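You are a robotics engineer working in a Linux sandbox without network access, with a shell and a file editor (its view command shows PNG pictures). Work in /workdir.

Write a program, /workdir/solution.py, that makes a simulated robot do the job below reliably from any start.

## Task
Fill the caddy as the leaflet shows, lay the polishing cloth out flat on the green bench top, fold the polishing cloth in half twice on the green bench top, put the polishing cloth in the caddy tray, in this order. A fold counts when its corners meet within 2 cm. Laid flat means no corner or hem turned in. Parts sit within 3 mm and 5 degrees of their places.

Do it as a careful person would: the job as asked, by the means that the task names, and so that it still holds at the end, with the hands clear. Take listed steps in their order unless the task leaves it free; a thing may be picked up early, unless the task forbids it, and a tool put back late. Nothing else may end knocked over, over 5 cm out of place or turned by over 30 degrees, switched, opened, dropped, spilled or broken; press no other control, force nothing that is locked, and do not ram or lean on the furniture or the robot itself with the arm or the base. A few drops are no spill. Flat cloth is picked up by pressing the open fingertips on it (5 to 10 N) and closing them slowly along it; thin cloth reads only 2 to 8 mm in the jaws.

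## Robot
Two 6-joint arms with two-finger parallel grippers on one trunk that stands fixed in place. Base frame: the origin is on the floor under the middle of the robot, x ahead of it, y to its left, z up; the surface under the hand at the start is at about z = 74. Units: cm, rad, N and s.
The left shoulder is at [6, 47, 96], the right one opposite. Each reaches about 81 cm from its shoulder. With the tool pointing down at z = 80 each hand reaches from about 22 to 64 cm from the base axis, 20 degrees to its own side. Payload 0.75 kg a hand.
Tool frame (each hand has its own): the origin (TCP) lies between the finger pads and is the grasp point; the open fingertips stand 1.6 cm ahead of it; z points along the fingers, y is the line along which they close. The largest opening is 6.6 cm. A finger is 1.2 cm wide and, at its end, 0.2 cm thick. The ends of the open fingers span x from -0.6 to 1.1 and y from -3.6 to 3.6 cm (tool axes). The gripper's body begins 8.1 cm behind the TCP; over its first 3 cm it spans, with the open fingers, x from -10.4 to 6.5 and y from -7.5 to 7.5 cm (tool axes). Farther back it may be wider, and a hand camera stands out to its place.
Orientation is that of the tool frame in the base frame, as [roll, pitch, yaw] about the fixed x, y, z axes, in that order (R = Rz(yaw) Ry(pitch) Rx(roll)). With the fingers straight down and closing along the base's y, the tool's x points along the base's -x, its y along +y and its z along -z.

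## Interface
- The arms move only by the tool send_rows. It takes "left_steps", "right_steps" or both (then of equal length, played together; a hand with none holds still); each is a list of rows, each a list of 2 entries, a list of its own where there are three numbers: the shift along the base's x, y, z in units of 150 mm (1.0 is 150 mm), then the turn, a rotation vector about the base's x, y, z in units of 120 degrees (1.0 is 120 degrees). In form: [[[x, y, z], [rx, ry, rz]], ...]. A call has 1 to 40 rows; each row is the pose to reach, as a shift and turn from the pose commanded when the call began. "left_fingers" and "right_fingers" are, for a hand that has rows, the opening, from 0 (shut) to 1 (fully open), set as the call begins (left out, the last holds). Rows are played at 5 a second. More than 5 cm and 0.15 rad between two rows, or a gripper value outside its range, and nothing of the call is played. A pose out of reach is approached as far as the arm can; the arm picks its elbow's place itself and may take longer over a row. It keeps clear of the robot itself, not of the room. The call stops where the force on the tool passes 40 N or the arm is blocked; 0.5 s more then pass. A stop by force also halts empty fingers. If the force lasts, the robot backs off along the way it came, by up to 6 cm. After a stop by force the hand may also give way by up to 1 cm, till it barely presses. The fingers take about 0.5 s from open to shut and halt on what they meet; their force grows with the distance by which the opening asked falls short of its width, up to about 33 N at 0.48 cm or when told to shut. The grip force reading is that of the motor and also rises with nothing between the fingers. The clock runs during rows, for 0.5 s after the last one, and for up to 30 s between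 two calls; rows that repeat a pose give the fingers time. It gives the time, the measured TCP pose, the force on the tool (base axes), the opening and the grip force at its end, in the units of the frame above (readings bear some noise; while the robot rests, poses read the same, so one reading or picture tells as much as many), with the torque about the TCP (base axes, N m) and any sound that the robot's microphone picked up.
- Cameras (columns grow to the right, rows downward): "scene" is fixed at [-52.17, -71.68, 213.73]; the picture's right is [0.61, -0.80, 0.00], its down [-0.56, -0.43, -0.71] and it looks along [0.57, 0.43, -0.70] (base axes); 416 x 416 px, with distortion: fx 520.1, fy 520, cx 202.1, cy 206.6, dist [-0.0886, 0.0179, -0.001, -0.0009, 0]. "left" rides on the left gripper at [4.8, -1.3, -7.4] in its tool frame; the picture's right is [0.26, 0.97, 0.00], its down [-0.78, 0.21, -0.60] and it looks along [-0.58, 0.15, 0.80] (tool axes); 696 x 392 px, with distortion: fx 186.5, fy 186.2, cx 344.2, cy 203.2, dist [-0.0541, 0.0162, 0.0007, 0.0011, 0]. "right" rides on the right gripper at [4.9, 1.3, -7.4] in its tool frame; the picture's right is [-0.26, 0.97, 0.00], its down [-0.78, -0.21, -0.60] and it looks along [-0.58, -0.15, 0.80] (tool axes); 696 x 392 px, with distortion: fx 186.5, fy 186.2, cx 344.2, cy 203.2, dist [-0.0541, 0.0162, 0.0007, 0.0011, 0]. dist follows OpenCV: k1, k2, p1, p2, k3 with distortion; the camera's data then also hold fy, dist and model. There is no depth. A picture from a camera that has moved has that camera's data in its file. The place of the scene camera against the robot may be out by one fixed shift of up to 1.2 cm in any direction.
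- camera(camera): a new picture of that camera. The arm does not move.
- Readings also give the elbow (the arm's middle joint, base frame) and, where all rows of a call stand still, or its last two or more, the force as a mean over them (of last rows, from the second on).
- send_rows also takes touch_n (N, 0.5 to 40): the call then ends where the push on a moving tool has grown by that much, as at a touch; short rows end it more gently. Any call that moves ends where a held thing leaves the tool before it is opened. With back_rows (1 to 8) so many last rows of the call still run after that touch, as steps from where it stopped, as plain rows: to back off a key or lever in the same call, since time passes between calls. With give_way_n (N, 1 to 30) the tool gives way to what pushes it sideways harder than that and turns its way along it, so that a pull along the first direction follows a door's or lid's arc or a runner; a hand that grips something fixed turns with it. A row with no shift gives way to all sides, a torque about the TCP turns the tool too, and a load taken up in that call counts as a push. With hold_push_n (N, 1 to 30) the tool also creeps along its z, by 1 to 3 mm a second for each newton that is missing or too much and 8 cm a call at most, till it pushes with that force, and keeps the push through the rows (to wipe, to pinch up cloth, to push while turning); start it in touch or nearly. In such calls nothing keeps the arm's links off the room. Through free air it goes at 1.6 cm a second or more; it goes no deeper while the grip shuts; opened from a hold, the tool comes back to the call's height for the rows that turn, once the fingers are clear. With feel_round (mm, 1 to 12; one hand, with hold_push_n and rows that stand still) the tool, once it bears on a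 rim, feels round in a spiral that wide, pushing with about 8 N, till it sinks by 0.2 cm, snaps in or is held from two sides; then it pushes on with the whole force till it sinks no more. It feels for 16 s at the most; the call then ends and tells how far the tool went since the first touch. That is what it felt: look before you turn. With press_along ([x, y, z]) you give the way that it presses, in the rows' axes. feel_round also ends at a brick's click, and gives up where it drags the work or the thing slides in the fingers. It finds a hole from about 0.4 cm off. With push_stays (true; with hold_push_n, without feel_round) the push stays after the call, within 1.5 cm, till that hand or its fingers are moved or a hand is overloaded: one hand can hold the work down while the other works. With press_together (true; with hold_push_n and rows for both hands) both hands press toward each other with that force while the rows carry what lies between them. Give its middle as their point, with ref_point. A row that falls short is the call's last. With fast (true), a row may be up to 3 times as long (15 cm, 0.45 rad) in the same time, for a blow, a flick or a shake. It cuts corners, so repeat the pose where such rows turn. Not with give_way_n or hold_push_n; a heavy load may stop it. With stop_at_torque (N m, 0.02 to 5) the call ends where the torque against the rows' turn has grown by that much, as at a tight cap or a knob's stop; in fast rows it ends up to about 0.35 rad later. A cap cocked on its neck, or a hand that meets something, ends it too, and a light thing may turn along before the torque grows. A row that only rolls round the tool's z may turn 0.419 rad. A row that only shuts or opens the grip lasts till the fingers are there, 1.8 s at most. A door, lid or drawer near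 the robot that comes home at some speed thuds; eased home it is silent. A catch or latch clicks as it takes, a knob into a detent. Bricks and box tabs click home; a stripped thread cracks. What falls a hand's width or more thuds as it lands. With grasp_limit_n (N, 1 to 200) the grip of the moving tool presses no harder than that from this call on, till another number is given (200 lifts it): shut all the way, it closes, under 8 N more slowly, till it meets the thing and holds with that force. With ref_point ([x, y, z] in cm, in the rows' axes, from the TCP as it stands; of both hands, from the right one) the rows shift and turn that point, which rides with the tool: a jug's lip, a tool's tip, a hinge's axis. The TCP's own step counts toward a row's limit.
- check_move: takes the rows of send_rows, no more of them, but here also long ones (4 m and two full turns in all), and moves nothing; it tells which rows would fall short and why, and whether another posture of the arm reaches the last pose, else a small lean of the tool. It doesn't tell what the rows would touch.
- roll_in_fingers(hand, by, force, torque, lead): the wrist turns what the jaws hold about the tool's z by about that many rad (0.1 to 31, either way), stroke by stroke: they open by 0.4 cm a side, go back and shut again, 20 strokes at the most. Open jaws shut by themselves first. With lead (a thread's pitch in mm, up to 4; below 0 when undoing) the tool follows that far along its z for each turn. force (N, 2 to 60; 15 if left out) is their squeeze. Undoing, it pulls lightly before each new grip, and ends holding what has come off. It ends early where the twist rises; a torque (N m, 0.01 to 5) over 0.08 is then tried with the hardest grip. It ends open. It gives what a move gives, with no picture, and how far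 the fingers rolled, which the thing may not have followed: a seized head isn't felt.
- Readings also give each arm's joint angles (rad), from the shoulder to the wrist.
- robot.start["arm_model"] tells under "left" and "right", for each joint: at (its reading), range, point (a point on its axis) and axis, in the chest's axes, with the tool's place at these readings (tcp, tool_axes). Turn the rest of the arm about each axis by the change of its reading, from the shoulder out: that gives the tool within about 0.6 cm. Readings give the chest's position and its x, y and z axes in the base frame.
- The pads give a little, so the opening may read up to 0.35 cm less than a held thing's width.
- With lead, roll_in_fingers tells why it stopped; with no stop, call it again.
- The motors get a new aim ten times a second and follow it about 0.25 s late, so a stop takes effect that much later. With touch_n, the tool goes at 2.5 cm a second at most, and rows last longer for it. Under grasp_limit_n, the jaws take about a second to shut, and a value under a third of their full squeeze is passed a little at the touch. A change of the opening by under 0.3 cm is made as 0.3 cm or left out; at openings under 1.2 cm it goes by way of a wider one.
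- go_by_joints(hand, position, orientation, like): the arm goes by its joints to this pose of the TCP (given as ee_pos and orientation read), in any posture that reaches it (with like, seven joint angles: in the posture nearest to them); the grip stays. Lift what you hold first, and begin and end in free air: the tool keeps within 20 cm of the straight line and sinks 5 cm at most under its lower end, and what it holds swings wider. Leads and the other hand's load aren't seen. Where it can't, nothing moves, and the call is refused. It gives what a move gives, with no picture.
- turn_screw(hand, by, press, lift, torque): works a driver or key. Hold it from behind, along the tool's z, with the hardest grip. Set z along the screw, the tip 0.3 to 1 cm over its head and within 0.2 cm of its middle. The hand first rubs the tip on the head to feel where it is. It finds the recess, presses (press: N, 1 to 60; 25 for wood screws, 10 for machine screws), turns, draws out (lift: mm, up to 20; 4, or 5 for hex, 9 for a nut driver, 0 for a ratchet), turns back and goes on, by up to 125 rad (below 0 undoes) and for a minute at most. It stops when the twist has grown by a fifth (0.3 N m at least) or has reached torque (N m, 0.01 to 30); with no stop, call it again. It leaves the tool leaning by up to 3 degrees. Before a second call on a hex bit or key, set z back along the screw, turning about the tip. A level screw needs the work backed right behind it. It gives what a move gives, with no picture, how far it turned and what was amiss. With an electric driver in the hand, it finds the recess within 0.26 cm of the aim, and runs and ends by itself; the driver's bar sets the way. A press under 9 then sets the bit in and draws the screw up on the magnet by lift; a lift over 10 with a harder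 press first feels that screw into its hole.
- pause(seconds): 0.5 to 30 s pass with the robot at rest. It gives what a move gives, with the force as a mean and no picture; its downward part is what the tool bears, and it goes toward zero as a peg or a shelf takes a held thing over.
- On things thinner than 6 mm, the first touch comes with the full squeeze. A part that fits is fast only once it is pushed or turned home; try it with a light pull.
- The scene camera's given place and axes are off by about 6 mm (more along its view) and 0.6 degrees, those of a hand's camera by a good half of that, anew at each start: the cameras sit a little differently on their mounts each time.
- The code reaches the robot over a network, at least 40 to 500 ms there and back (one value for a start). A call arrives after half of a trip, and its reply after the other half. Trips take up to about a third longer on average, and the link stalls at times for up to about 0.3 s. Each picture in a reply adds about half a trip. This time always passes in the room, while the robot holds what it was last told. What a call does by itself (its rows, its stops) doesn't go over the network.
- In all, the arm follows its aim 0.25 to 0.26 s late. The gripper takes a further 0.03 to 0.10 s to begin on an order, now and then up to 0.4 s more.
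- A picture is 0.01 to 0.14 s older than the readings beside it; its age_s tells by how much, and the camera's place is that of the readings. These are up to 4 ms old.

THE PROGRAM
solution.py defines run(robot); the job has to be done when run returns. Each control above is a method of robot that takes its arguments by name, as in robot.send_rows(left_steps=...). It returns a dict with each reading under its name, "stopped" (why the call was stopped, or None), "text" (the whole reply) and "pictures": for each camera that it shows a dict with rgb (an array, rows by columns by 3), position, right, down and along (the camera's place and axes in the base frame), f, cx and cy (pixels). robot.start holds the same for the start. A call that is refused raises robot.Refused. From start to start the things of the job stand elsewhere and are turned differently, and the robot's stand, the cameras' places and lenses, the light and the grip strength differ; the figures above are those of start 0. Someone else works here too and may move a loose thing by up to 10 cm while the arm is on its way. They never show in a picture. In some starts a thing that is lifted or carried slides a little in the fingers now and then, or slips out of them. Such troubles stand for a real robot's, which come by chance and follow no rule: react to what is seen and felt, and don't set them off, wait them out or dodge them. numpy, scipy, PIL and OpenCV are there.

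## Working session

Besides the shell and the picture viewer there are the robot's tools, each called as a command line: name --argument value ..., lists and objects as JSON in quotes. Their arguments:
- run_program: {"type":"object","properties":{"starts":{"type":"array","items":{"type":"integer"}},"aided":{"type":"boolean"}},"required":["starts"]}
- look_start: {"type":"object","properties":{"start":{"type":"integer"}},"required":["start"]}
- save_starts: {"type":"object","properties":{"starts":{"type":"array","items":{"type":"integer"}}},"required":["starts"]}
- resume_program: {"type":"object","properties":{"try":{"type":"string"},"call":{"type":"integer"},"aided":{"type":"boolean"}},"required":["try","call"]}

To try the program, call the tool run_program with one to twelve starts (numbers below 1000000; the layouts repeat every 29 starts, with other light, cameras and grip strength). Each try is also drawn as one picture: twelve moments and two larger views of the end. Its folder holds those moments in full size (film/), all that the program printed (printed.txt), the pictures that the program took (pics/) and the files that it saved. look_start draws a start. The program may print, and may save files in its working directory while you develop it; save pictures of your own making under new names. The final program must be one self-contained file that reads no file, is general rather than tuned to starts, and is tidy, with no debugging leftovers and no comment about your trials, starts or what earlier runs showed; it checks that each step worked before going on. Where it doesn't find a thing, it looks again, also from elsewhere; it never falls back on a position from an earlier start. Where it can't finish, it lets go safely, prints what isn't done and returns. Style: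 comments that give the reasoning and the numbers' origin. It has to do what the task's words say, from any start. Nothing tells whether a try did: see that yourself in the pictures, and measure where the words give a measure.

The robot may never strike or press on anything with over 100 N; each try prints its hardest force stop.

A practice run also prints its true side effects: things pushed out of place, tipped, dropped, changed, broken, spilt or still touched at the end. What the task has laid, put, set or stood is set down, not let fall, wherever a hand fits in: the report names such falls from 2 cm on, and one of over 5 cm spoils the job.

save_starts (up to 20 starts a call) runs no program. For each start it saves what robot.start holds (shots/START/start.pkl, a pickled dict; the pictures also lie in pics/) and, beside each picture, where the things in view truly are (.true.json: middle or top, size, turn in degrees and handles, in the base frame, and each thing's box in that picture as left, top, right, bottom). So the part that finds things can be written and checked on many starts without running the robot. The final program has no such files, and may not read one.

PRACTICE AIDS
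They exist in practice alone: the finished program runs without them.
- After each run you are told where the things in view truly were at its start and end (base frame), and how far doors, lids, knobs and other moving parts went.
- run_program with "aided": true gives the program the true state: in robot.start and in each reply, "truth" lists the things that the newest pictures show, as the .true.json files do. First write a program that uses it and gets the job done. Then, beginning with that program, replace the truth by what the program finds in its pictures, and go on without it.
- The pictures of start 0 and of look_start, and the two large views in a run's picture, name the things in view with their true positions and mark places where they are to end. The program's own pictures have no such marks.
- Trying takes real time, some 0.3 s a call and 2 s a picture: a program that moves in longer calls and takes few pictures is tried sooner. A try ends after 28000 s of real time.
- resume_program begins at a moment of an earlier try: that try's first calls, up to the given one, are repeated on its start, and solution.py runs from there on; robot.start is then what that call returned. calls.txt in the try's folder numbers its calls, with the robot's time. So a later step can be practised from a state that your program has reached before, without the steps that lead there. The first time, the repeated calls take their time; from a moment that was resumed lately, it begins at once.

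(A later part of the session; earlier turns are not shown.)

```bash
cd /workdir; ls runs/023_start444/pics | head -30; cat tmp/pics.py; cat runs/023_start445/log.txt | cut -c1-250; cat runs/023_start445/printed.txt | tail -8; cat tmp/x.py; cat src/g_work.py
```

```text
000_left.json
000_left.png
000_right.json
000_right.png
000_scene.json
000_scene.png
004_left.json
004_left.png
006_left.json
006_left.png
009_left.json
009_left.png
012_left.json
012_left.png
015_left.json
015_left.png
019_right.json
019_right.png
021_right.json
021_right.png
024_right.json
024_right.png
028_right.json
028_right.png
030_right.json
030_right.png
043_left.json
043_left.png
045_left.json
045_left.png
import sys; sys.path.insert(0,'/workdir/tmp')
from dev import *
# pics.py cols scale crop run:n,n,n ...
ims=[]; sc=float(sys.argv[2]); x0,y0,x1,y1=map(int,sys.argv[3].split(','))
for a in sys.argv[4:]:
    d,ns=a.split(':'); d='/workdir/runs/'+d; L=pickle.load(open(d+'/log.pkl','rb'))
    F={c:[f for f in sorted(glob.glob(d+f'/pics/*_{c}.png')) if not os.path.basename(f).startswith('000_')] for c in('left','right','scene')}
    M={e['n']:F[e['args']['camera']].pop(0) for e in L if e['call']=='camera' and F[e['args']['camera']]}
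    for n in ns.split(','):
        im=np.array(Image.open(M[int(n)]).convert('RGB')); im=im if 'scene' in M[int(n)] else im[y0:y1,x0:x1]
        im=cv2.resize(im,None,fx=sc,fy=sc,interpolation=cv2.INTER_CUBIC); cv2.putText(im,d[-3:]+' '+n,(3,14),0,.5,(255,255,255)); ims.append(im)
show(ims,int(sys.argv[1]))
Traceback (most recent call last):
  File "solution.py", line 2517, in run
    try: main(spy)
         ~~~~^^^^^
  File "solution.py", line 2583, in main
    w=quick(robot); seat(w); F=Folding(w); k=START%12
  File "solution.py", line 2573, in quick
    w.calibrate(w.left,c); w.park(w.left); w.calibrate(w.right,c); w.scene.front=24.8
    ~~~~~~~~~~~^^^^^^^^^^
  File "solution.py", line 1440, in calibrate
    raise Trouble(f"the {arm.name} camera didn't make out the caddy")
<run_path>.Trouble: the left camera didn't make out the caddy

EXC ~~~~~~~~~~~^^^^^^^^^^
  File "solution.py", line 1440, in calibrate
    raise Trouble(f"the {arm.name} camera didn't make out the caddy")
<run_path>.Trouble: the left camera didn't make out the caddy

import os
START=int(os.getcwd().split('start')[-1].split('_')[0]) if 'start' in os.getcwd() else 0
D=np.radians
def quick(robot):
    """calibration only"""
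    w=Workplace(robot); pictures=robot.start['pictures']
    views=[View(pictures['scene'])]+[View(pictures[a.name],a) for a in w.rig.arms]; w.park(w.right)
    place,score=match_caddy(views); w.scene=Scene(w.rig.arms,place); c=Calibration(w.rig.arms,place)
    w.calibrate(w.left,c); w.park(w.left); w.calibrate(w.right,c); w.scene.front=24.8
    pickle.dump(([(a.offsets,a.mount) for a in w.rig.arms],w.scene.caddy,None,None,24.8),open('cal.pkl','wb'))
    return w
def corners(w,tag=''):
    r=w.rig.robot; t=r.truth('polishing'); c=r.truth('care caddy')['centre']
    C=in_caddy(w.scene.caddy,np.array(t['own_corners'])-[c[0],c[1],74]); say('  T',tag,r.n,round(r.t),C.round(1).tolist(),t['lies_open'],t['top_z']); return C,t
Z=[[[0,0,0],[0,0,0]]]


# ---------------------------------------------------------------- getting to know the workplace

# Views as the point looked at (from the caddy's middle), the distance, the heading (degrees off
# the bearing from the shoulder), the tilt and the roll. Those of the caddy differ in every joint,
# so that the calibration can tell the joints' errors apart.
CADDY_VIEWS = {
    "left": [((4, 0), 26, 0, 10, 0), ((4, 0), 22, 0, 28, 60), ((8, 0), 17, 0, 20, -70),
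             ((4, 0), 22, -69, 25, 0), ((4, 0), 22, 57, 25, 0)],
    "right": [((4, 0), 38, 0, 50, 0), ((4, 0), 34, -17, 48, 60), ((4, 0), 34, 11, 48, -60)]}
BOARD_VIEWS = [((16, 16), 24, 12, 18, 0), ((10, 22), 23, -63, 25, 0), ((-9, 22), 23, -78, 15, 0),
               ((-9, 22), 23, 90, 20, 0), ((8, 24), 23, 65, 25, 0)]
WIDER_VIEWS = [((14, 38), 24, 30, 22, 0), ((-4, 42), 24, 0, 15, 0), ((-4, 40), 24, -70, 22, 0),
               ((20, 4), 22, 20, 30, 0), ((14, -20), 28, 0, 42, 0), ((-6, -22), 26, 0, 35, 0),
               ((-12, 4), 22, 60, 15, 0)]
ABOVE_ALL = BENCH_Z + 17              # the TCP is clear of every bottle at this height


class Workplace:
    """The rig, and what its cameras have found out about the arms and the bench."""

    def __init__(self, robot):
        self.rig = Rig(robot)
        self.left, self.right = self.rig.arms
        self.scene = None

    def go(self, arm, pose, opening=None, load=None, speed=20.0):
        """Move through free air to the pose; load is the bottle in the hand."""
        balls = hand_balls(max(arm.width, opening or 0))
        if load:
            balls = np.vstack([balls, load.balls()])
        for _ in range(3):
            poses = self.scene.route(arm, pose, balls, load) if self.scene else [pose]
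            stopped = self.rig.swing(arm, *poses, opening=opening, speed=speed, hold=2)
            # A row that falls short ends its call, but the way can be taken up from there.
            if stopped != "out of reach":
                break
        if stopped and norm(arm.pose[0] - pose[0]) > 1.5:
            raise Trouble(f"the {arm.name} hand was stopped on its way: {stopped}")

    def park(self, arm):
        """Bring a hand up and to its own side, out of the other's way."""
        self.go(arm, (arm.shoulder + [30, 8 * arm.side, 4], tool(0.25 * arm.side)))

    def views(self, arm, table):
        """The pictures from those of a table's views that the arm reaches, one at a time."""
        for (dx, dy), distance, turn, tilt, roll in table:
            target = at_height(self.scene.caddy[:2] + [dx, dy], BENCH_Z + 2)
            pose = aimed(target, distance, arm.bearing(target) + np.radians(turn), tilt, roll)
            if arm.reaches(pose):
                self.go(arm, pose, opening=0, speed=24)
                yield self.rig.look(arm)

    def get_acquainted(self):
        """Find the caddy, calibrate both arms on it, then find the bottles."""
        pictures = self.rig.robot.start["pictures"]
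        views = [View(pictures["scene"])] + [View(pictures[arm.name], arm) for arm in self.rig.arms]
        self.park(self.right)
        place, score = match_caddy(views)
        for y in (25, 5, 45):
            if score < 0.45:
                self.go(self.left, aimed([45, y, BENCH_Z], 30, self.left.bearing([45, y, 0]), 12), opening=0)
                views.append(self.rig.look(self.left))
                place, score = match_caddy(views)
        if score < 0.3:
            raise Trouble("the caddy was not found")
        self.scene = Scene(self.rig.arms, place)
        calibration = Calibration(self.rig.arms, place)
        views = self.calibrate(self.left, calibration) + list(self.views(self.left, BOARD_VIEWS))
        self.park(self.left)
        self.calibrate(self.right, calibration)
        self.park(self.right)
        for view in views:
            view.refresh()
        self.find_bottles(views)

    def calibrate(self, arm, calibration):
        views, used = [], 0
        for view in self.views(arm, CADDY_VIEWS[arm.name] * 2):
            views.append(view)
            used += calibration.add(view)
            self.scene.caddy = calibration.place
            if used == len(CADDY_VIEWS[arm.name]):
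                break
        if used < 2:
            raise Trouble(f"the {arm.name} camera didn't make out the caddy")
        return views

    def caddy_in(self, view, reaches, spread):
        """The caddy's origin and rotation as this view shows them, and how many edge points fit."""
        (p, axes), _, count = register(view, self.scene.caddy, reaches, spread, self.scene.known())
        rot = view.pose[1] @ axes.T
        say("  count", count)
        return view.pose[0] - rot @ p, rot, count

    def look_again(self):
        """Find everything anew, after something has turned out not to be where it was."""
        scene = self.scene
        views = list(self.views(self.left, CADDY_VIEWS["left"][:1]))
        scene.caddy = match_caddy(views + [self.rig.look()])[0]
        views += self.views(self.left, CADDY_VIEWS["left"][1:])
        scene.caddy = match_caddy(views)[0]
        for bottle in scene.bottles:
            bottle.base = scene.hole(bottle) if bottle.seated else None
        poses = [self.caddy_in(view, (8, 5, 3, 2.5), (1.0, 0.03)) for view in views]
        places = [[*p[:2], heading(rot[:, 0])] for p, rot, count in poses if count >= 35]
        if not places:
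            raise Trouble("the caddy was not found again")
        scene.caddy = np.median(places, axis=0)
        self.find_bottles(views + list(self.views(self.left, BOARD_VIEWS)))

    def find_bottles(self, views):
        """Find the bottles in the views, with more views and farther afield if one is missing."""
        scene = self.scene
        scene.find_furniture(views)
        for bottle in scene.bottles:
            bottle.base, bottle.axis = scene.hole(bottle), UP
            bottle.seated = bottle.seated and bottle.sits_in_hole(views)
            bottle.base = bottle.base if bottle.seated else None
        for span, least in (((-16, 45), 0.5), ((-42, 60), 0.3)):
            # The white stick is the hardest to tell, so the others are ruled out first.
            missing = sorted((b for b in scene.bottles if b.base is None), key=lambda b: b.colour is None)
            if missing and least < 0.5:
                views = views + list(self.views(self.left, WIDER_VIEWS))
            for bottle in missing:
                if bottle.search(views, np.arange(20, 80, 0.9), scene.caddy[1] + np.arange(*span, 0.9)) < least:
                    bottle.base = None
                else:
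                    bottle.straighten()
```

```bash
cd /workdir; cat runs/023_start453/log.txt | cut -c1-260; cat runs/023_start455/log.txt | cut -c1-260
```

```text
VARIANT ['diag'] ['y'] [0.8] [2]
LOOK heap 21 61.8 1 0.21 [16.24, 3.28, 19.21, 23.08] 3.34 T[[38.4,-29.0,0.1],[34.5,-37.0,0.4],[49.7,-34.0,0.1],[48.6,-23.1,0.1]] open 0.21 top 82.5
  near [[2.34, 'c0 [-0.6, 3.1]', -87], [3.14, 'c1 [-0.3, -0.8]', 36]] 12.37
  pressed [[[0.37, 0.08, 0.28], 8.0]]
  shut [[[0.55, -0.0, 0.36], 0.65, 19.2]]
  up [0.6] 78.5 T[[37.6,-27.2,0.1],[34.2,-36.8,0.1],[51.4,-35.6,0.1],[47.9,-24.5,0.1]] open 0.21 top 80.4
HANG left 35 101.4 26.0 [40.2, 4.0, 104.0] T[[40.4,2.2,44.4],[40.4,4.3,29.7],[33.1,4.8,50.7],[34.8,1.0,46.5]] open 0.11 top 131.8
  grip left 40 -102.0 [40.43, 3.19, 105.37] [0.06, -0.05, -0.23] 0.17 c1 in tool [1.7, 0.1, -1.2]
HANG right 51 147.2 37.6 [41.4, -6.0, 92.4] T[[43.2,-1.2,29.6],[36.4,2.2,58.0],[40.2,10.0,35.0],[42.1,-5.6,17.9]] open 0.12 top 132.0
  grip right 56 12.0 [40.64, -5.26, 93.48] [-0.04, 0.14, -0.52] 0.15 c3 in tool [1.4, 0.2, 1.8]
  carry stopped out of reach [[[37.09, 1.52, 129.96], [0.97, 0.23, 0.76, 0.04, 1.09, -1.56], [-5.4, 7.3, -9.7]], [[41.27, -7.87, 94.88], [0.82, 0.21, 2.0, -0.12, -0.03, 0.05], [-1.1, -0.1, -5.6]]]
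  hang 168.8 [-90.0, 90.0] 38.1 T[[44.9,-21.5,20.4],[43.0,3.7,37.1],[44.0,-14.6,14.7],[44.3,-37.4,35.0]] open 0.22 top 111.9
APEX 64 183.7 T[[44.3,-20.3,0.1],[30.5,4.2,6.4],[47.9,-15.2,0.1],[25.8,-37.4,0.1]] open 0.49 top 81.2
  hover right 66 [0.2, -0.2] 0.9599999785423279 yaw [53.0, 0.0, -23.0] c2 [-0.3, -0.2]
  pressed [[[0.11, -0.02, 0.07], 9.9]]
  shut [[[-0.3, 0.52, 0.08], 0.0, 20.1]]
  up [0.0] 200.2 T[[44.6,-20.9,0.1],[30.4,4.3,6.2],[48.6,-16.2,0.1],[25.7,-37.2,0.1]] open 0.51 top 81.1
  hover right 74 [0.8, -0.8] 0.8700000047683716 yaw [53.0, 0.0, -23.0] c2 [-0.4, 0.2]
  pressed [[[0.05, 0.05, 0.08], 9.5]]
  shut [[[-0.18, 0.61, 0.05], 0.23, 3.6]]
  up [0.23] 218.7 T[[44.7,-21.0,0.1],[30.4,4.2,6.3],[47.6,-14.7,0.1],[26.9,-36.7,0.3]] open 0.47 top 80.9
  hang 223.8 [-90.0, 53.0] 21.59 T[[29.1,-1.3,6.2],[23.9,1.5,36.2],[25.2,-20.7,24.5],[27.0,-25.0,6.0]] open 0.13 top 110.7
  laid T[[33.2,0.9,0.1],[50.1,2.6,7.2],[51.6,-21.6,0.1],[27.6,-27.6,0.5]] open 0.71 top 81.6
LOOK open_out 91 249.4 2 0.69 [20.8, 30.79, 25.55, 28.53] 2.09 T[[33.2,0.9,0.1],[51.3,1.3,1.8],[52.1,-21.6,0.1],[27.6,-27.6,0.5]] open 0.69 top 77.7
  near [[9.0, 'c0 [-1.5, 0.7]', -45], [0.4, 'c3 [-0.0, 0.3]', 42]] 29.31
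  hover left 93 [-0.2, -0.4] 0.9700000286102295 yaw [-135.0, 0.0, 0.0] c0 [-1.7, 0.3]
  pressed [[[-0.01, -0.06, 0.27], 9.2]]
  shut [[[0.05, -0.16, 0.25], 0.2, 1.7]]
  up [0.0] 275.4 T[[31.7,2.9,0.1],[51.3,1.4,1.7],[52.1,-21.6,0.1],[27.6,-27.6,0.5]] open 0.69 top 77.7
  hover left 102 [0.0, -0.2] 0.8700000047683716 yaw [-135.0, 0.0, 0.0] c0 [0.1, -1.5]
  pressed [[[-0.16, 0.06, 0.27], 8.0]]
  shut [[[-0.16, 0.03, 0.29], 0.0, 19.8]]
  up [0.0] 290.1 T[[31.6,2.9,0.1],[51.0,1.6,1.5],[52.1,-21.6,0.1],[27.6,-27.5,0.4]] open 0.69 top 77.7
  hover left 110 [0.0, -0.2] 0.8399999737739563 yaw [-135.0, 0.0, 0.0] c0 [0.2, -1.5]
  pressed [[[0.28, -0.37, 0.31], 8.6]]
  shut [[[0.29, -0.38, 0.29], 0.0, 19.7]]
  up [0.0] 304.8 T[[32.2,2.9,0.1],[51.0,1.6,1.5],[52.1,-21.6,0.1],[27.6,-27.5,0.4]] open 0.68 top 77.7
TROUBLE the cloth couldn't be pinched up
LOOK let_go 128 333.2 3 0.68 [20.06, 30.69, 25.71, 28.63] 2.23 T[[32.2,2.9,0.1],[51.0,1.6,1.5],[52.1,-21.6,0.1],[27.6,-27.5,0.4]] open 0.68 top 77.7
  near [[1.69, 'c0 [0.2, -0.5]', -57], [0.52, 'c3 [-0.0, 0.2]', 42]] 30.13
  pressed [[[0.09, 0.02, 0.03], 9.3]]
  shut [[[0.25, 0.31, 0.04], 0.23, 14.6]]
  up [0.23] 350.1 T[[32.0,2.1,0.1],[51.2,0.6,1.2],[51.8,-21.2,0.1],[29.6,-28.5,0.4]] open 0.6 top 78.5
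HANG left 142 372.3 28.8 [35.4, -2.4, 101.2] T[[36.0,-3.2,26.7],[35.3,2.7,31.3],[35.1,2.0,47.8],[43.2,-2.6,36.6]] open 0.11 top 130.7
  grip left 147 -102.0 [35.38, -1.76, 102.27] [0.06, 0.06, -0.53] 0.0 c0 in tool [1.6, 1.4, 2.0]
HANG left 155 402.4 28.4 [35.0, -2.4, 101.6] T[[36.0,-3.2,26.6],[35.2,2.6,31.1],[35.0,2.0,47.8],[43.4,-2.6,36.6]] open 0.11 top 130.6
  grip left 160 -102.0 [35.73, -2.0, 102.54] [0.08, -0.09, -0.66] 0.17 c0 in tool [2.0, 1.1, 2.7]
HANG right 171 448.0 38.4 [35.0, 2.4, 91.6] T[[38.6,0.5,55.8],[39.7,0.8,31.7],[35.2,1.9,16.6],[37.5,-2.3,26.6]] open 0.09 top 131.3
  grip right 176 12.0 [35.13, 3.22, 93.05] [-0.13, 0.16, -0.15] 0.17 c2 in tool [2.6, -0.0, 0.5]
  hang 468.8 [-90.0, 90.0] 38.5 T[[43.6,2.3,30.3],[45.7,-21.9,18.6],[44.5,-38.8,36.5],[41.6,-21.2,11.1]] open 0.22 top 112.3
APEX 183 484.0 T[[31.3,3.3,1.7],[43.4,-20.9,0.2],[26.9,-39.7,0.2],[51.0,-19.6,0.1]] open 0.6 top 79.4
  hover right 185 [0.2, 0.0] 0.9700000286102295 yaw [69.0, 0.0, 0.0] c3 [-0.3, -0.1]
  pressed [[[0.32, 0.16, 0.01], 9.0]]
  shut [[[0.49, 0.29, 0.02], 0.25, 4.1]]
  up [0.25] 502.8 T[[31.6,3.4,1.6],[43.7,-21.1,1.6],[27.6,-39.5,0.4],[48.5,-19.8,0.1]] open 0.57 top 79.2
  hang 508.0 [-90.0, 69.0] 25.26 T[[24.3,1.1,31.0],[23.1,1.8,7.3],[24.2,-29.2,4.4],[27.1,-22.9,27.0]] open 0.12 top 108.2
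  laid T[[52.0,2.0,2.4],[31.2,3.0,0.2],[26.8,-28.0,0.3],[53.5,-24.2,0.1]] open 0.75 top 79.2
LOOK open_out 203 538.1 3 0.76 [20.72, 30.87, 27.86, 31.63] 3.78 T[[52.8,0.9,1.3],[31.2,3.0,0.2],[26.8,-28.0,0.3],[53.7,-24.3,0.1]] open 0.76 top 76.8
VARIANT ['hem'] ['y'] [0.8] [2]
LOOK heap 21 55.0 1 0.23 [17.22, 5.13, 18.46, 24.64] 3.1 T[[45.1,-33.1,0.1],[44.1,-42.5,0.7],[57.2,-34.7,2.9],[52.6,-24.6,0.1]] open 0.24 top 79.7
  near [[3.41, 'c0 [-0.8, 2.8]', -62], [2.62, 'c1 [-0.4, 0.3]', 39]] 11.95
  pressed [[[0.17, 0.11, 0.69], 6.9]]
  shut [[[0.1, 0.2, 0.61], 0.74, 7.2]]
  up [0.62] 72.2 T[[43.1,-32.2,0.1],[43.6,-43.0,0.1],[55.7,-35.7,5.0],[51.2,-25.6,0.1]] open 0.22 top 79.0
HANG left 35 92.4 22.4 [35.8, 6.0, 107.6] T[[43.0,-5.9,48.8],[35.6,6.8,33.4],[46.3,-2.0,44.8],[38.9,0.7,45.6]] open 0.13 top 131.1
  grip left 40 -12.0 [36.48, 5.33, 108.66] [0.11, -0.12, -0.54] 0.18 c1 in tool [0.9, 0.1, -1.4]
HANG right 51 128.7 39.2 [40.6, 0.4, 90.8] T[[40.7,-2.6,29.9],[36.0,2.2,58.4],[29.0,3.1,28.5],[40.4,0.7,16.3]] open 0.13 top 132.4
  grip right 56 102.0 [41.4, 1.27, 92.23] [0.13, 0.1, -0.17] 0.16 c3 in tool [1.8, 0.1, 1.0]
  hang 149.5 [-90.0, 90.0] 38.5 T[[36.7,-19.2,19.9],[42.6,-1.1,36.9],[44.1,-20.9,13.8],[44.6,-42.4,36.4]] open 0.26 top 111.7
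APEX 63 163.2 T[[36.7,-18.1,0.1],[30.6,-0.8,7.1],[47.7,-19.6,0.1],[33.8,-40.0,0.8]] open 0.37 top 81.1
  hover right 65 [0.4, -0.2] 0.9599999785423279 yaw [50.0, 0.0, -23.0] c2 [-0.3, 0.1]
  pressed [[[0.21, 0.14, 0.28], 7.7]]
  shut [[[0.42, 0.35, 0.25], 0.23, 6.3]]
  up [0.23] 179.7 T[[36.8,-18.1,0.1],[30.5,-0.7,6.9],[45.9,-17.2,1.5],[34.7,-40.0,0.9]] open 0.36 top 80.9
  hang 184.4 [-90.0, 50.0] 20.18 T[[26.9,-1.4,14.2],[24.1,-3.1,36.8],[28.6,-20.5,30.8],[24.5,-22.7,1.7]] open 0.15 top 110.8
  laid T[[42.7,-0.9,0.2],[49.7,-1.6,7.1],[53.3,-19.5,1.1],[23.5,-23.3,-0.4]] open 0.52 top 81.1
LOOK open_out 82 205.9 2 0.54 [21.81, 21.84, 32.43, 22.6] 2.73 T[[42.7,-0.9,0.2],[51.3,-0.1,0.1],[53.8,-20.0,0.1],[23.5,-23.3,-0.3]] open 0.55 top 78.8
  near [[9.0, 'c0 [-11.7, -8.6]', -45], [4.13, 'c3 [-0.2, -2.0]', 81]] 17.54
  pressed [[[0.16, 0.17, 0.2], 7.8]]
  shut [[[0.38, 0.25, 0.18], 0.64, 3.1]]
  up [0.21] 223.5 T[[42.7,-0.9,0.2],[51.5,-0.4,0.1],[52.8,-20.7,0.1],[24.6,-23.5,0.1]] open 0.52 top 78.8
HANG left 96 242.9 29.6 [36.2, 1.6, 100.4] T[[35.7,2.5,32.2],[36.1,1.3,25.8],[43.4,3.3,36.9],[41.1,-2.9,47.1]] open 0.13 top 130.8
  grip left 101 -12.0 [36.85, 1.92, 101.67] [0.03, -0.15, -0.33] 0.16 c1 in tool [1.8, -0.0, -0.2]
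HANG right 112 279.4 38.4 [30.2, -5.2, 91.6] T[[42.8,2.4,31.4],[37.4,2.6,58.3],[41.0,-1.7,29.5],[30.5,-4.4,16.9]] open 0.14 top 132.7
  grip right 117 12.0 [30.94, -4.73, 92.66] [-0.15, -0.13, -0.54] 0.16 c3 in tool [1.6, 0.4, -0.2]
  hang 296.6 [-90.0, 90.0] 38.5 T[[39.3,-21.5,14.1],[43.2,-0.7,34.2],[44.8,-22.5,12.0],[44.7,-41.6,36.6]] open 0.23 top 110.9
APEX 124 310.3 T[[42.5,-20.3,0.1],[30.8,-0.3,6.5],[48.2,-21.5,0.1],[26.3,-41.6,1.1]] open 0.46 top 81.5
  hover right 126 [0.4, -0.2] 0.9300000071525574 yaw [67.0, 0.0, 0.0] c2 [-0.3, 0.2]
  pressed [[[0.03, -0.0, 0.34], 6.9]]
  shut [[[0.08, -0.12, 0.34], 0.69, 15.6]]
  up [0.62] 327.8 T[[42.3,-19.9,0.8],[30.7,-0.2,6.3],[45.8,-19.6,0.1],[24.3,-41.0,1.1]] open 0.44 top 81.3
  hang 332.5 [-90.0, 67.0] 21.87 T[[25.3,-23.7,30.0],[24.6,-2.3,36.0],[27.8,-22.7,28.2],[22.7,-28.2,5.0]] open 0.2 top 110.8
  laid T[[51.6,-23.8,1.2],[50.0,-0.9,5.8],[54.5,-23.6,0.1],[26.2,-28.0,1.6]] open 0.39 top 80.8
LOOK open_out 144 354.0 2 0.39 [35.43, 19.43, 10.8, 20.27] 1.79 T[[52.7,-24.2,1.4],[51.5,-0.3,0.1],[54.8,-24.1,0.1],[26.2,-28.0,1.6]] open 0.42 top 77.2
  near [[3.1, 'c1 [-1.1, -0.4]', -102], [2.45, 'c3 [0.2, 0.7]', 7]] 35.82
  pressed [[[-0.12, -0.12, 0.33], 7.0]]
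  shut [[[-0.06, -0.2, 0.31], 0.21, 33.3]]
  up [0.21] 367.2 T[[52.5,-26.1,0.9],[51.5,-0.3,0.1],[54.5,-28.9,0.1],[27.0,-28.6,0.9]] open 0.39 top 77.5
HANG left 157 387.1 25.2 [35.0, -2.4, 104.8] T[[36.4,6.3,31.7],[34.7,-2.4,30.3],[44.1,5.0,43.9],[42.1,-1.9,42.8]] open 0.12 top 130.7
  grip left 162 -12.0 [35.55, -2.12, 106.05] [-0.13, -0.32, -0.35] 0.12 c1 in tool [1.3, 0.1, -2.1]
HANG right 174 424.1 39.6 [35.0, 4.8, 90.4] T[[32.4,-5.0,31.5],[34.0,1.1,57.0],[39.6,-2.0,28.8],[34.9,4.8,16.1]] open 0.16 top 132.0
  grip right 179 12.0 [35.15, 5.37, 91.82] [-0.04, 0.22, -0.18] 0.16 c3 in tool [1.6, 0.2, 0.7]
  hang 442.2 [-90.0, 90.0] 38.5 T[[45.7,-20.2,14.2],[42.2,-3.7,36.3],[47.1,-22.9,14.6],[44.5,-42.2,36.1]] open 0.21 top 111.4
APEX 186 455.9 T[[49.2,-20.0,0.1],[29.8,-3.3,7.6],[49.0,-22.7,0.2],[27.6,-42.3,1.0]] open 0.46 top 81.6
  hover right 188 [0.4, -0.4] 0.949999988079071 yaw [53.0, 0.0, -23.0] c0 [-0.2, 0.0]
  pressed [[[0.24, 0.19, 0.39], 8.3]]
  shut [[[0.19, 0.48, 0.4], 0.28, 6.7]]
  up [0.25] 471.3 T[[49.3,-20.0,0.1],[29.5,-3.2,7.3],[47.9,-21.5,0.5],[28.5,-41.8,1.6]] open 0.43 top 81.3
  hang 476.2 [-90.0, 53.0] 22.33 T[[25.0,0.4,8.6],[23.7,-5.1,37.6],[28.2,-25.7,26.9],[24.6,-29.1,3.4]] open 0.14 top 111.6
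  laid T[[33.5,1.5,0.1],[48.7,-3.8,8.1],[52.6,-24.8,1.2],[23.2,-27.8,0.0]] open 0.74 top 82.1
LOOK open_out 204 497.3 2 0.79 [23.52, 32.36, 30.17, 27.79] 2.97 T[[33.5,1.5,0.1],[53.7,-3.6,0.5],[52.9,-25.1,0.1],[23.2,-27.8,0.0]] open 0.78 top 77.5
```

```bash
cd /workdir; cat tmp/tops.py; python3 tmp/tops.py 0.9 023_start453 023_start455; ls runs/023_start453 runs/023_start455 | grep top
```

```text
import sys,glob,cv2,numpy as np
from PIL import Image
sc=float(sys.argv[1]); rows=[]
for d in sys.argv[2:]:
    a=None
    if ':' in d: d,a=d.split(':')
    F=sorted(glob.glob(f'/workdir/runs/{d}/top_*.png')); F=eval(f'F[{a.replace("_",":")}]') if a else F
    rows.append([cv2.resize(cv2.imread(f),None,fx=sc,fy=sc,interpolation=cv2.INTER_AREA) for f in F])
n=rows[0][0].shape[0]; W=min(max(map(len,rows)),1900//n); rows=[r[i:i+W] for r in rows for i in range(0,len(r),W)]
G=np.zeros((len(rows)*n,W*n,3),np.uint8)
for i,r in enumerate(rows):
    for j,im in enumerate(r): G[i*n:i*n+n,j*n:j*n+n]=im
cv2.imwrite('/workdir/tmp/v.png',G)
top_0021.png
top_0064.png
top_0091.png
top_0128.png
top_0183.png
top_0203.png
top_0021.png
top_0063.png
top_0082.png
top_0124.png
top_0144.png
top_0186.png
top_0204.png
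```

View /workdir/tmp/v.png

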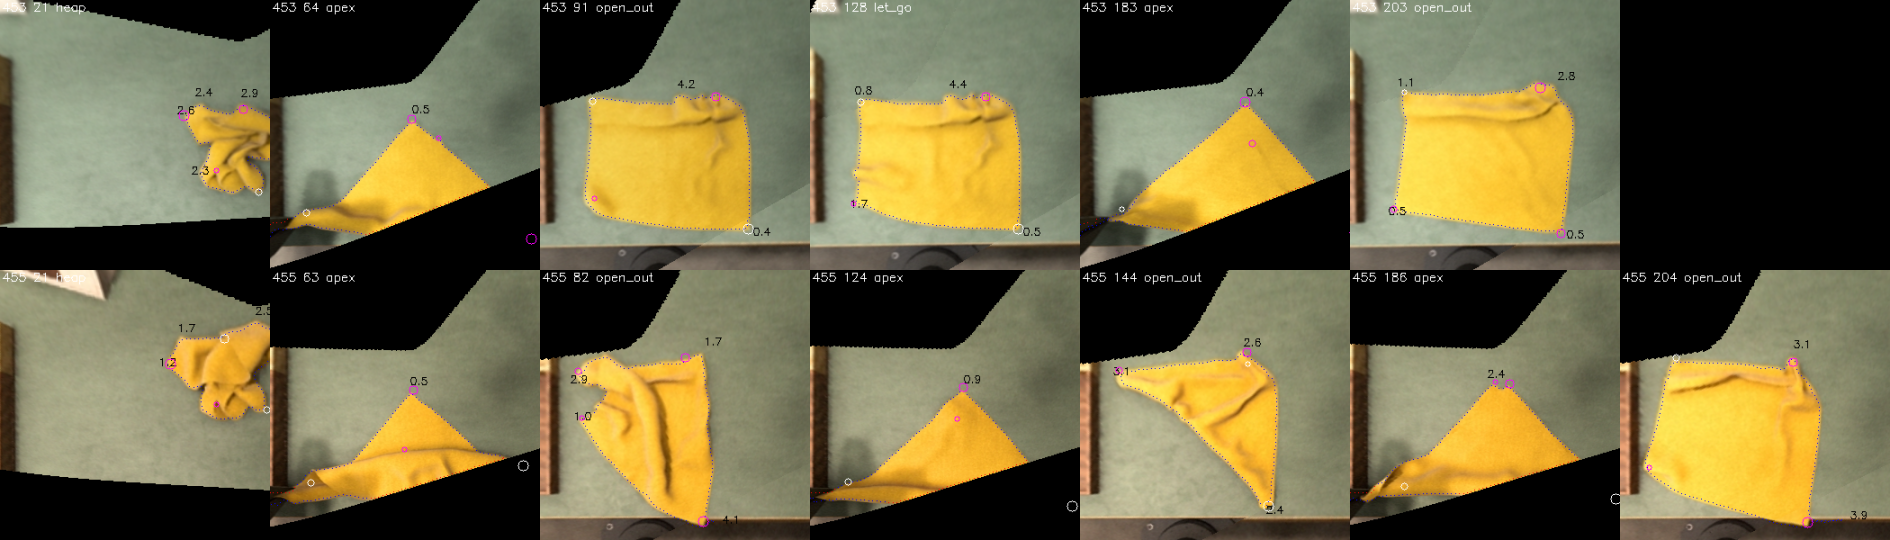

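```bash
cd /workdir; python3 tmp/pics.py 3 1.3 120,60,600,392 023_start453:93,102,110; sed -n 92,112p runs/023_start453/calls.txt | cut -c1-200; cat src/dbg.py
```

```text
92 256.7 s send_rows
93 257.1 s camera
94 259.5 s send_rows
95 260.9 s send_rows
96 262.2 s send_rows
97 264.2 s send_rows
98 266.1 s send_rows
99 272.7 s send_rows
100 275.4 s send_rows
101 277.3 s send_rows
102 277.8 s camera
103 280.1 s send_rows
104 281.5 s send_rows
105 283.4 s send_rows
106 285.4 s send_rows
107 288.1 s send_rows
108 290.1 s send_rows
109 292.1 s send_rows
110 292.5 s camera
111 294.9 s send_rows
112 296.2 s send_rows
import pickle, time
RANGE=[[-3.05433,3.05433],[-1.81514,1.22173],[0,0],[0.03491,3.10669],[-3.05433,3.05433],[-1.8326,2.19911],[-3.05433,3.05433]]
MODEL={'left':{'point':[0,[6,47,0]],'range':RANGE},'right':{'point':[0,[6,-47,0]],'range':RANGE}}
class Spy:
    """development only: logs every call"""
    def __init__(s,robot): s._r=robot; s.start=dict(robot.start); s.start.setdefault('arm_model',MODEL); s.start.setdefault('chest position',[0,0,96]); s.Refused=robot.Refused; s.log=[]; s.last=robot.start; s.t=0; s.n=0
    def __getattr__(s,name):
        f=getattr(s._r,name)
        def call(**k):
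            r=f(**k); s.last=r; s.t=r.get('time_s',s.t)
            d={a:b for a,b in r.items() if a!='pictures'}; d.update(call=name,args=k,n=len(s.log)+1)
            if name=='camera': d['pic']={a:b for a,b in r['pictures'][k['camera']].items() if a!='rgb'}
            s.log.append(d); s.n=len(s.log); return r
        return call
    def truth(s,name):
        for d in s.log[::-1]+[s.start]:
            for t in d.get('truth') or []:
                if name in t['name']: return t
    def save(s): pickle.dump(s.log,open('log.pkl','wb'))
LOG=open('log.txt','w')
def _f(x): return np.round(x,2).tolist() if isinstance(x,(np.ndarray,float,np.floating)) else [_f(y) for y in x] if isinstance(x,(list,tuple)) else x
def say(*a):
    print(*[_f(x) for x in a],file=LOG,flush=True)
def run(robot):
    spy=Spy(robot)
    try: main(spy)
    except Exception:
        import traceback; say(traceback.format_exc()); print('EXC',traceback.format_exc()[-200:])
    finally: spy.save()
KEY=dict(oil='oil',wax='wax',lube='lubricant',gloss='gloss',string='cleaner')
def true_of(f,b):
    """estimated middle less the true one, both in the caddy's frame"""
    r=f.rig.robot; t=r.truth(KEY[b.name]); c=r.truth('care caddy')
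    if not t or not c: return ''
    o,R=caddy_pose(f.scene.caddy); true=(np.array(t['centre'])-[*c['centre'][:2],74])@rot_z(np.radians(c['yaw']+90))
    return f"err {np.round((b.at(b.height/2)-o)@R-true,2).tolist()} tilt {t['tilt']}/{np.degrees(np.arccos(b.axis[2])):.1f}"

class Abort(Exception): pass
NTROUBLE=[0,3]
def abort_check():
    NTROUBLE[0]+=1
    if NTROUBLE[0]>=NTROUBLE[1]: raise Abort('too many troubles')
def true_corners(f):
    r=f.rig.robot; t=r.truth('polishing'); c=r.truth('care caddy')
    if not t or not c: return None,None
    if 'frame' not in r.__dict__: r.frame=(f.scene.caddy.copy(),np.array([*c['centre'][:2],74]),rot_z(np.radians(c['yaw']+90)))
    return in_caddy(r.frame[0],(np.array(t['own_corners'])-r.frame[1])@r.frame[2]),t
def true_cloth(f):
    C,t=true_corners(f)
    return '' if C is None else f"T{(C-[0,0,74]).round(1).tolist()} open {t['lies_open']} top {t['top_z']}".replace(', ',',')
def true_tip(f,p):
    C,t=true_corners(f)
    if C is None: return ''
    i=norm((C-p)[:,:2]).argmin(); return f"c{i} {(p-C[i])[:2].round(1).tolist()}"
def dump(f,O,tag):
    """top view of a survey"""
    half,sc=25,6; m=np.array([45,f.edge-17]); n=2*half*sc; a=half-np.arange(n)/sc
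    cells=grid(m[0]+a,m[1]+a,74.1); im=np.zeros((n,n,3),np.float32)
    for v in O.views[::-1]:
        u=v.project(cells); k=sample(v.free,u)>.99; im[k]=sample(v.rgb,u)[k]
    px=lambda p:(int((m[1]+half-p[1])*sc),int((m[0]+half-p[0])*sc))
    for p,h in zip(O.points[::3],O.hidden[::3]): cv2.circle(im,px(p),0,(255,0,0) if h else (0,0,255))
    for d,t,i,_ in O.corners()[:5]: cv2.putText(im,f'{d:.1f}',px(t-1.5*i),0,.4,(0,0,0))
    C=true_corners(f)[0]
    for k,c in enumerate([] if C is None else C): cv2.circle(im,px(c),3+k,(255,0,255) if c[2]<74.4 else (255,255,255))
    cv2.putText(im,f'{START} {f.rig.robot.n} {tag}',(2,12),0,.45,(255,255,255))
    cv2.imwrite(f'top_{f.rig.robot.n:04d}.png',np.clip(im,0,255).astype(np.uint8)[...,::-1])
import os
START=int(os.getcwd().split('start')[-1].split('_')[0]) if 'start' in os.getcwd() else 0
def true_near(f,arm):
    C,t=true_corners(f)
    if C is None: return ''
    p,R=arm.pose; i=norm(C-p).argmin(); return f"c{i} in tool {((C[i]-p)@R).round(1).tolist()}"
```

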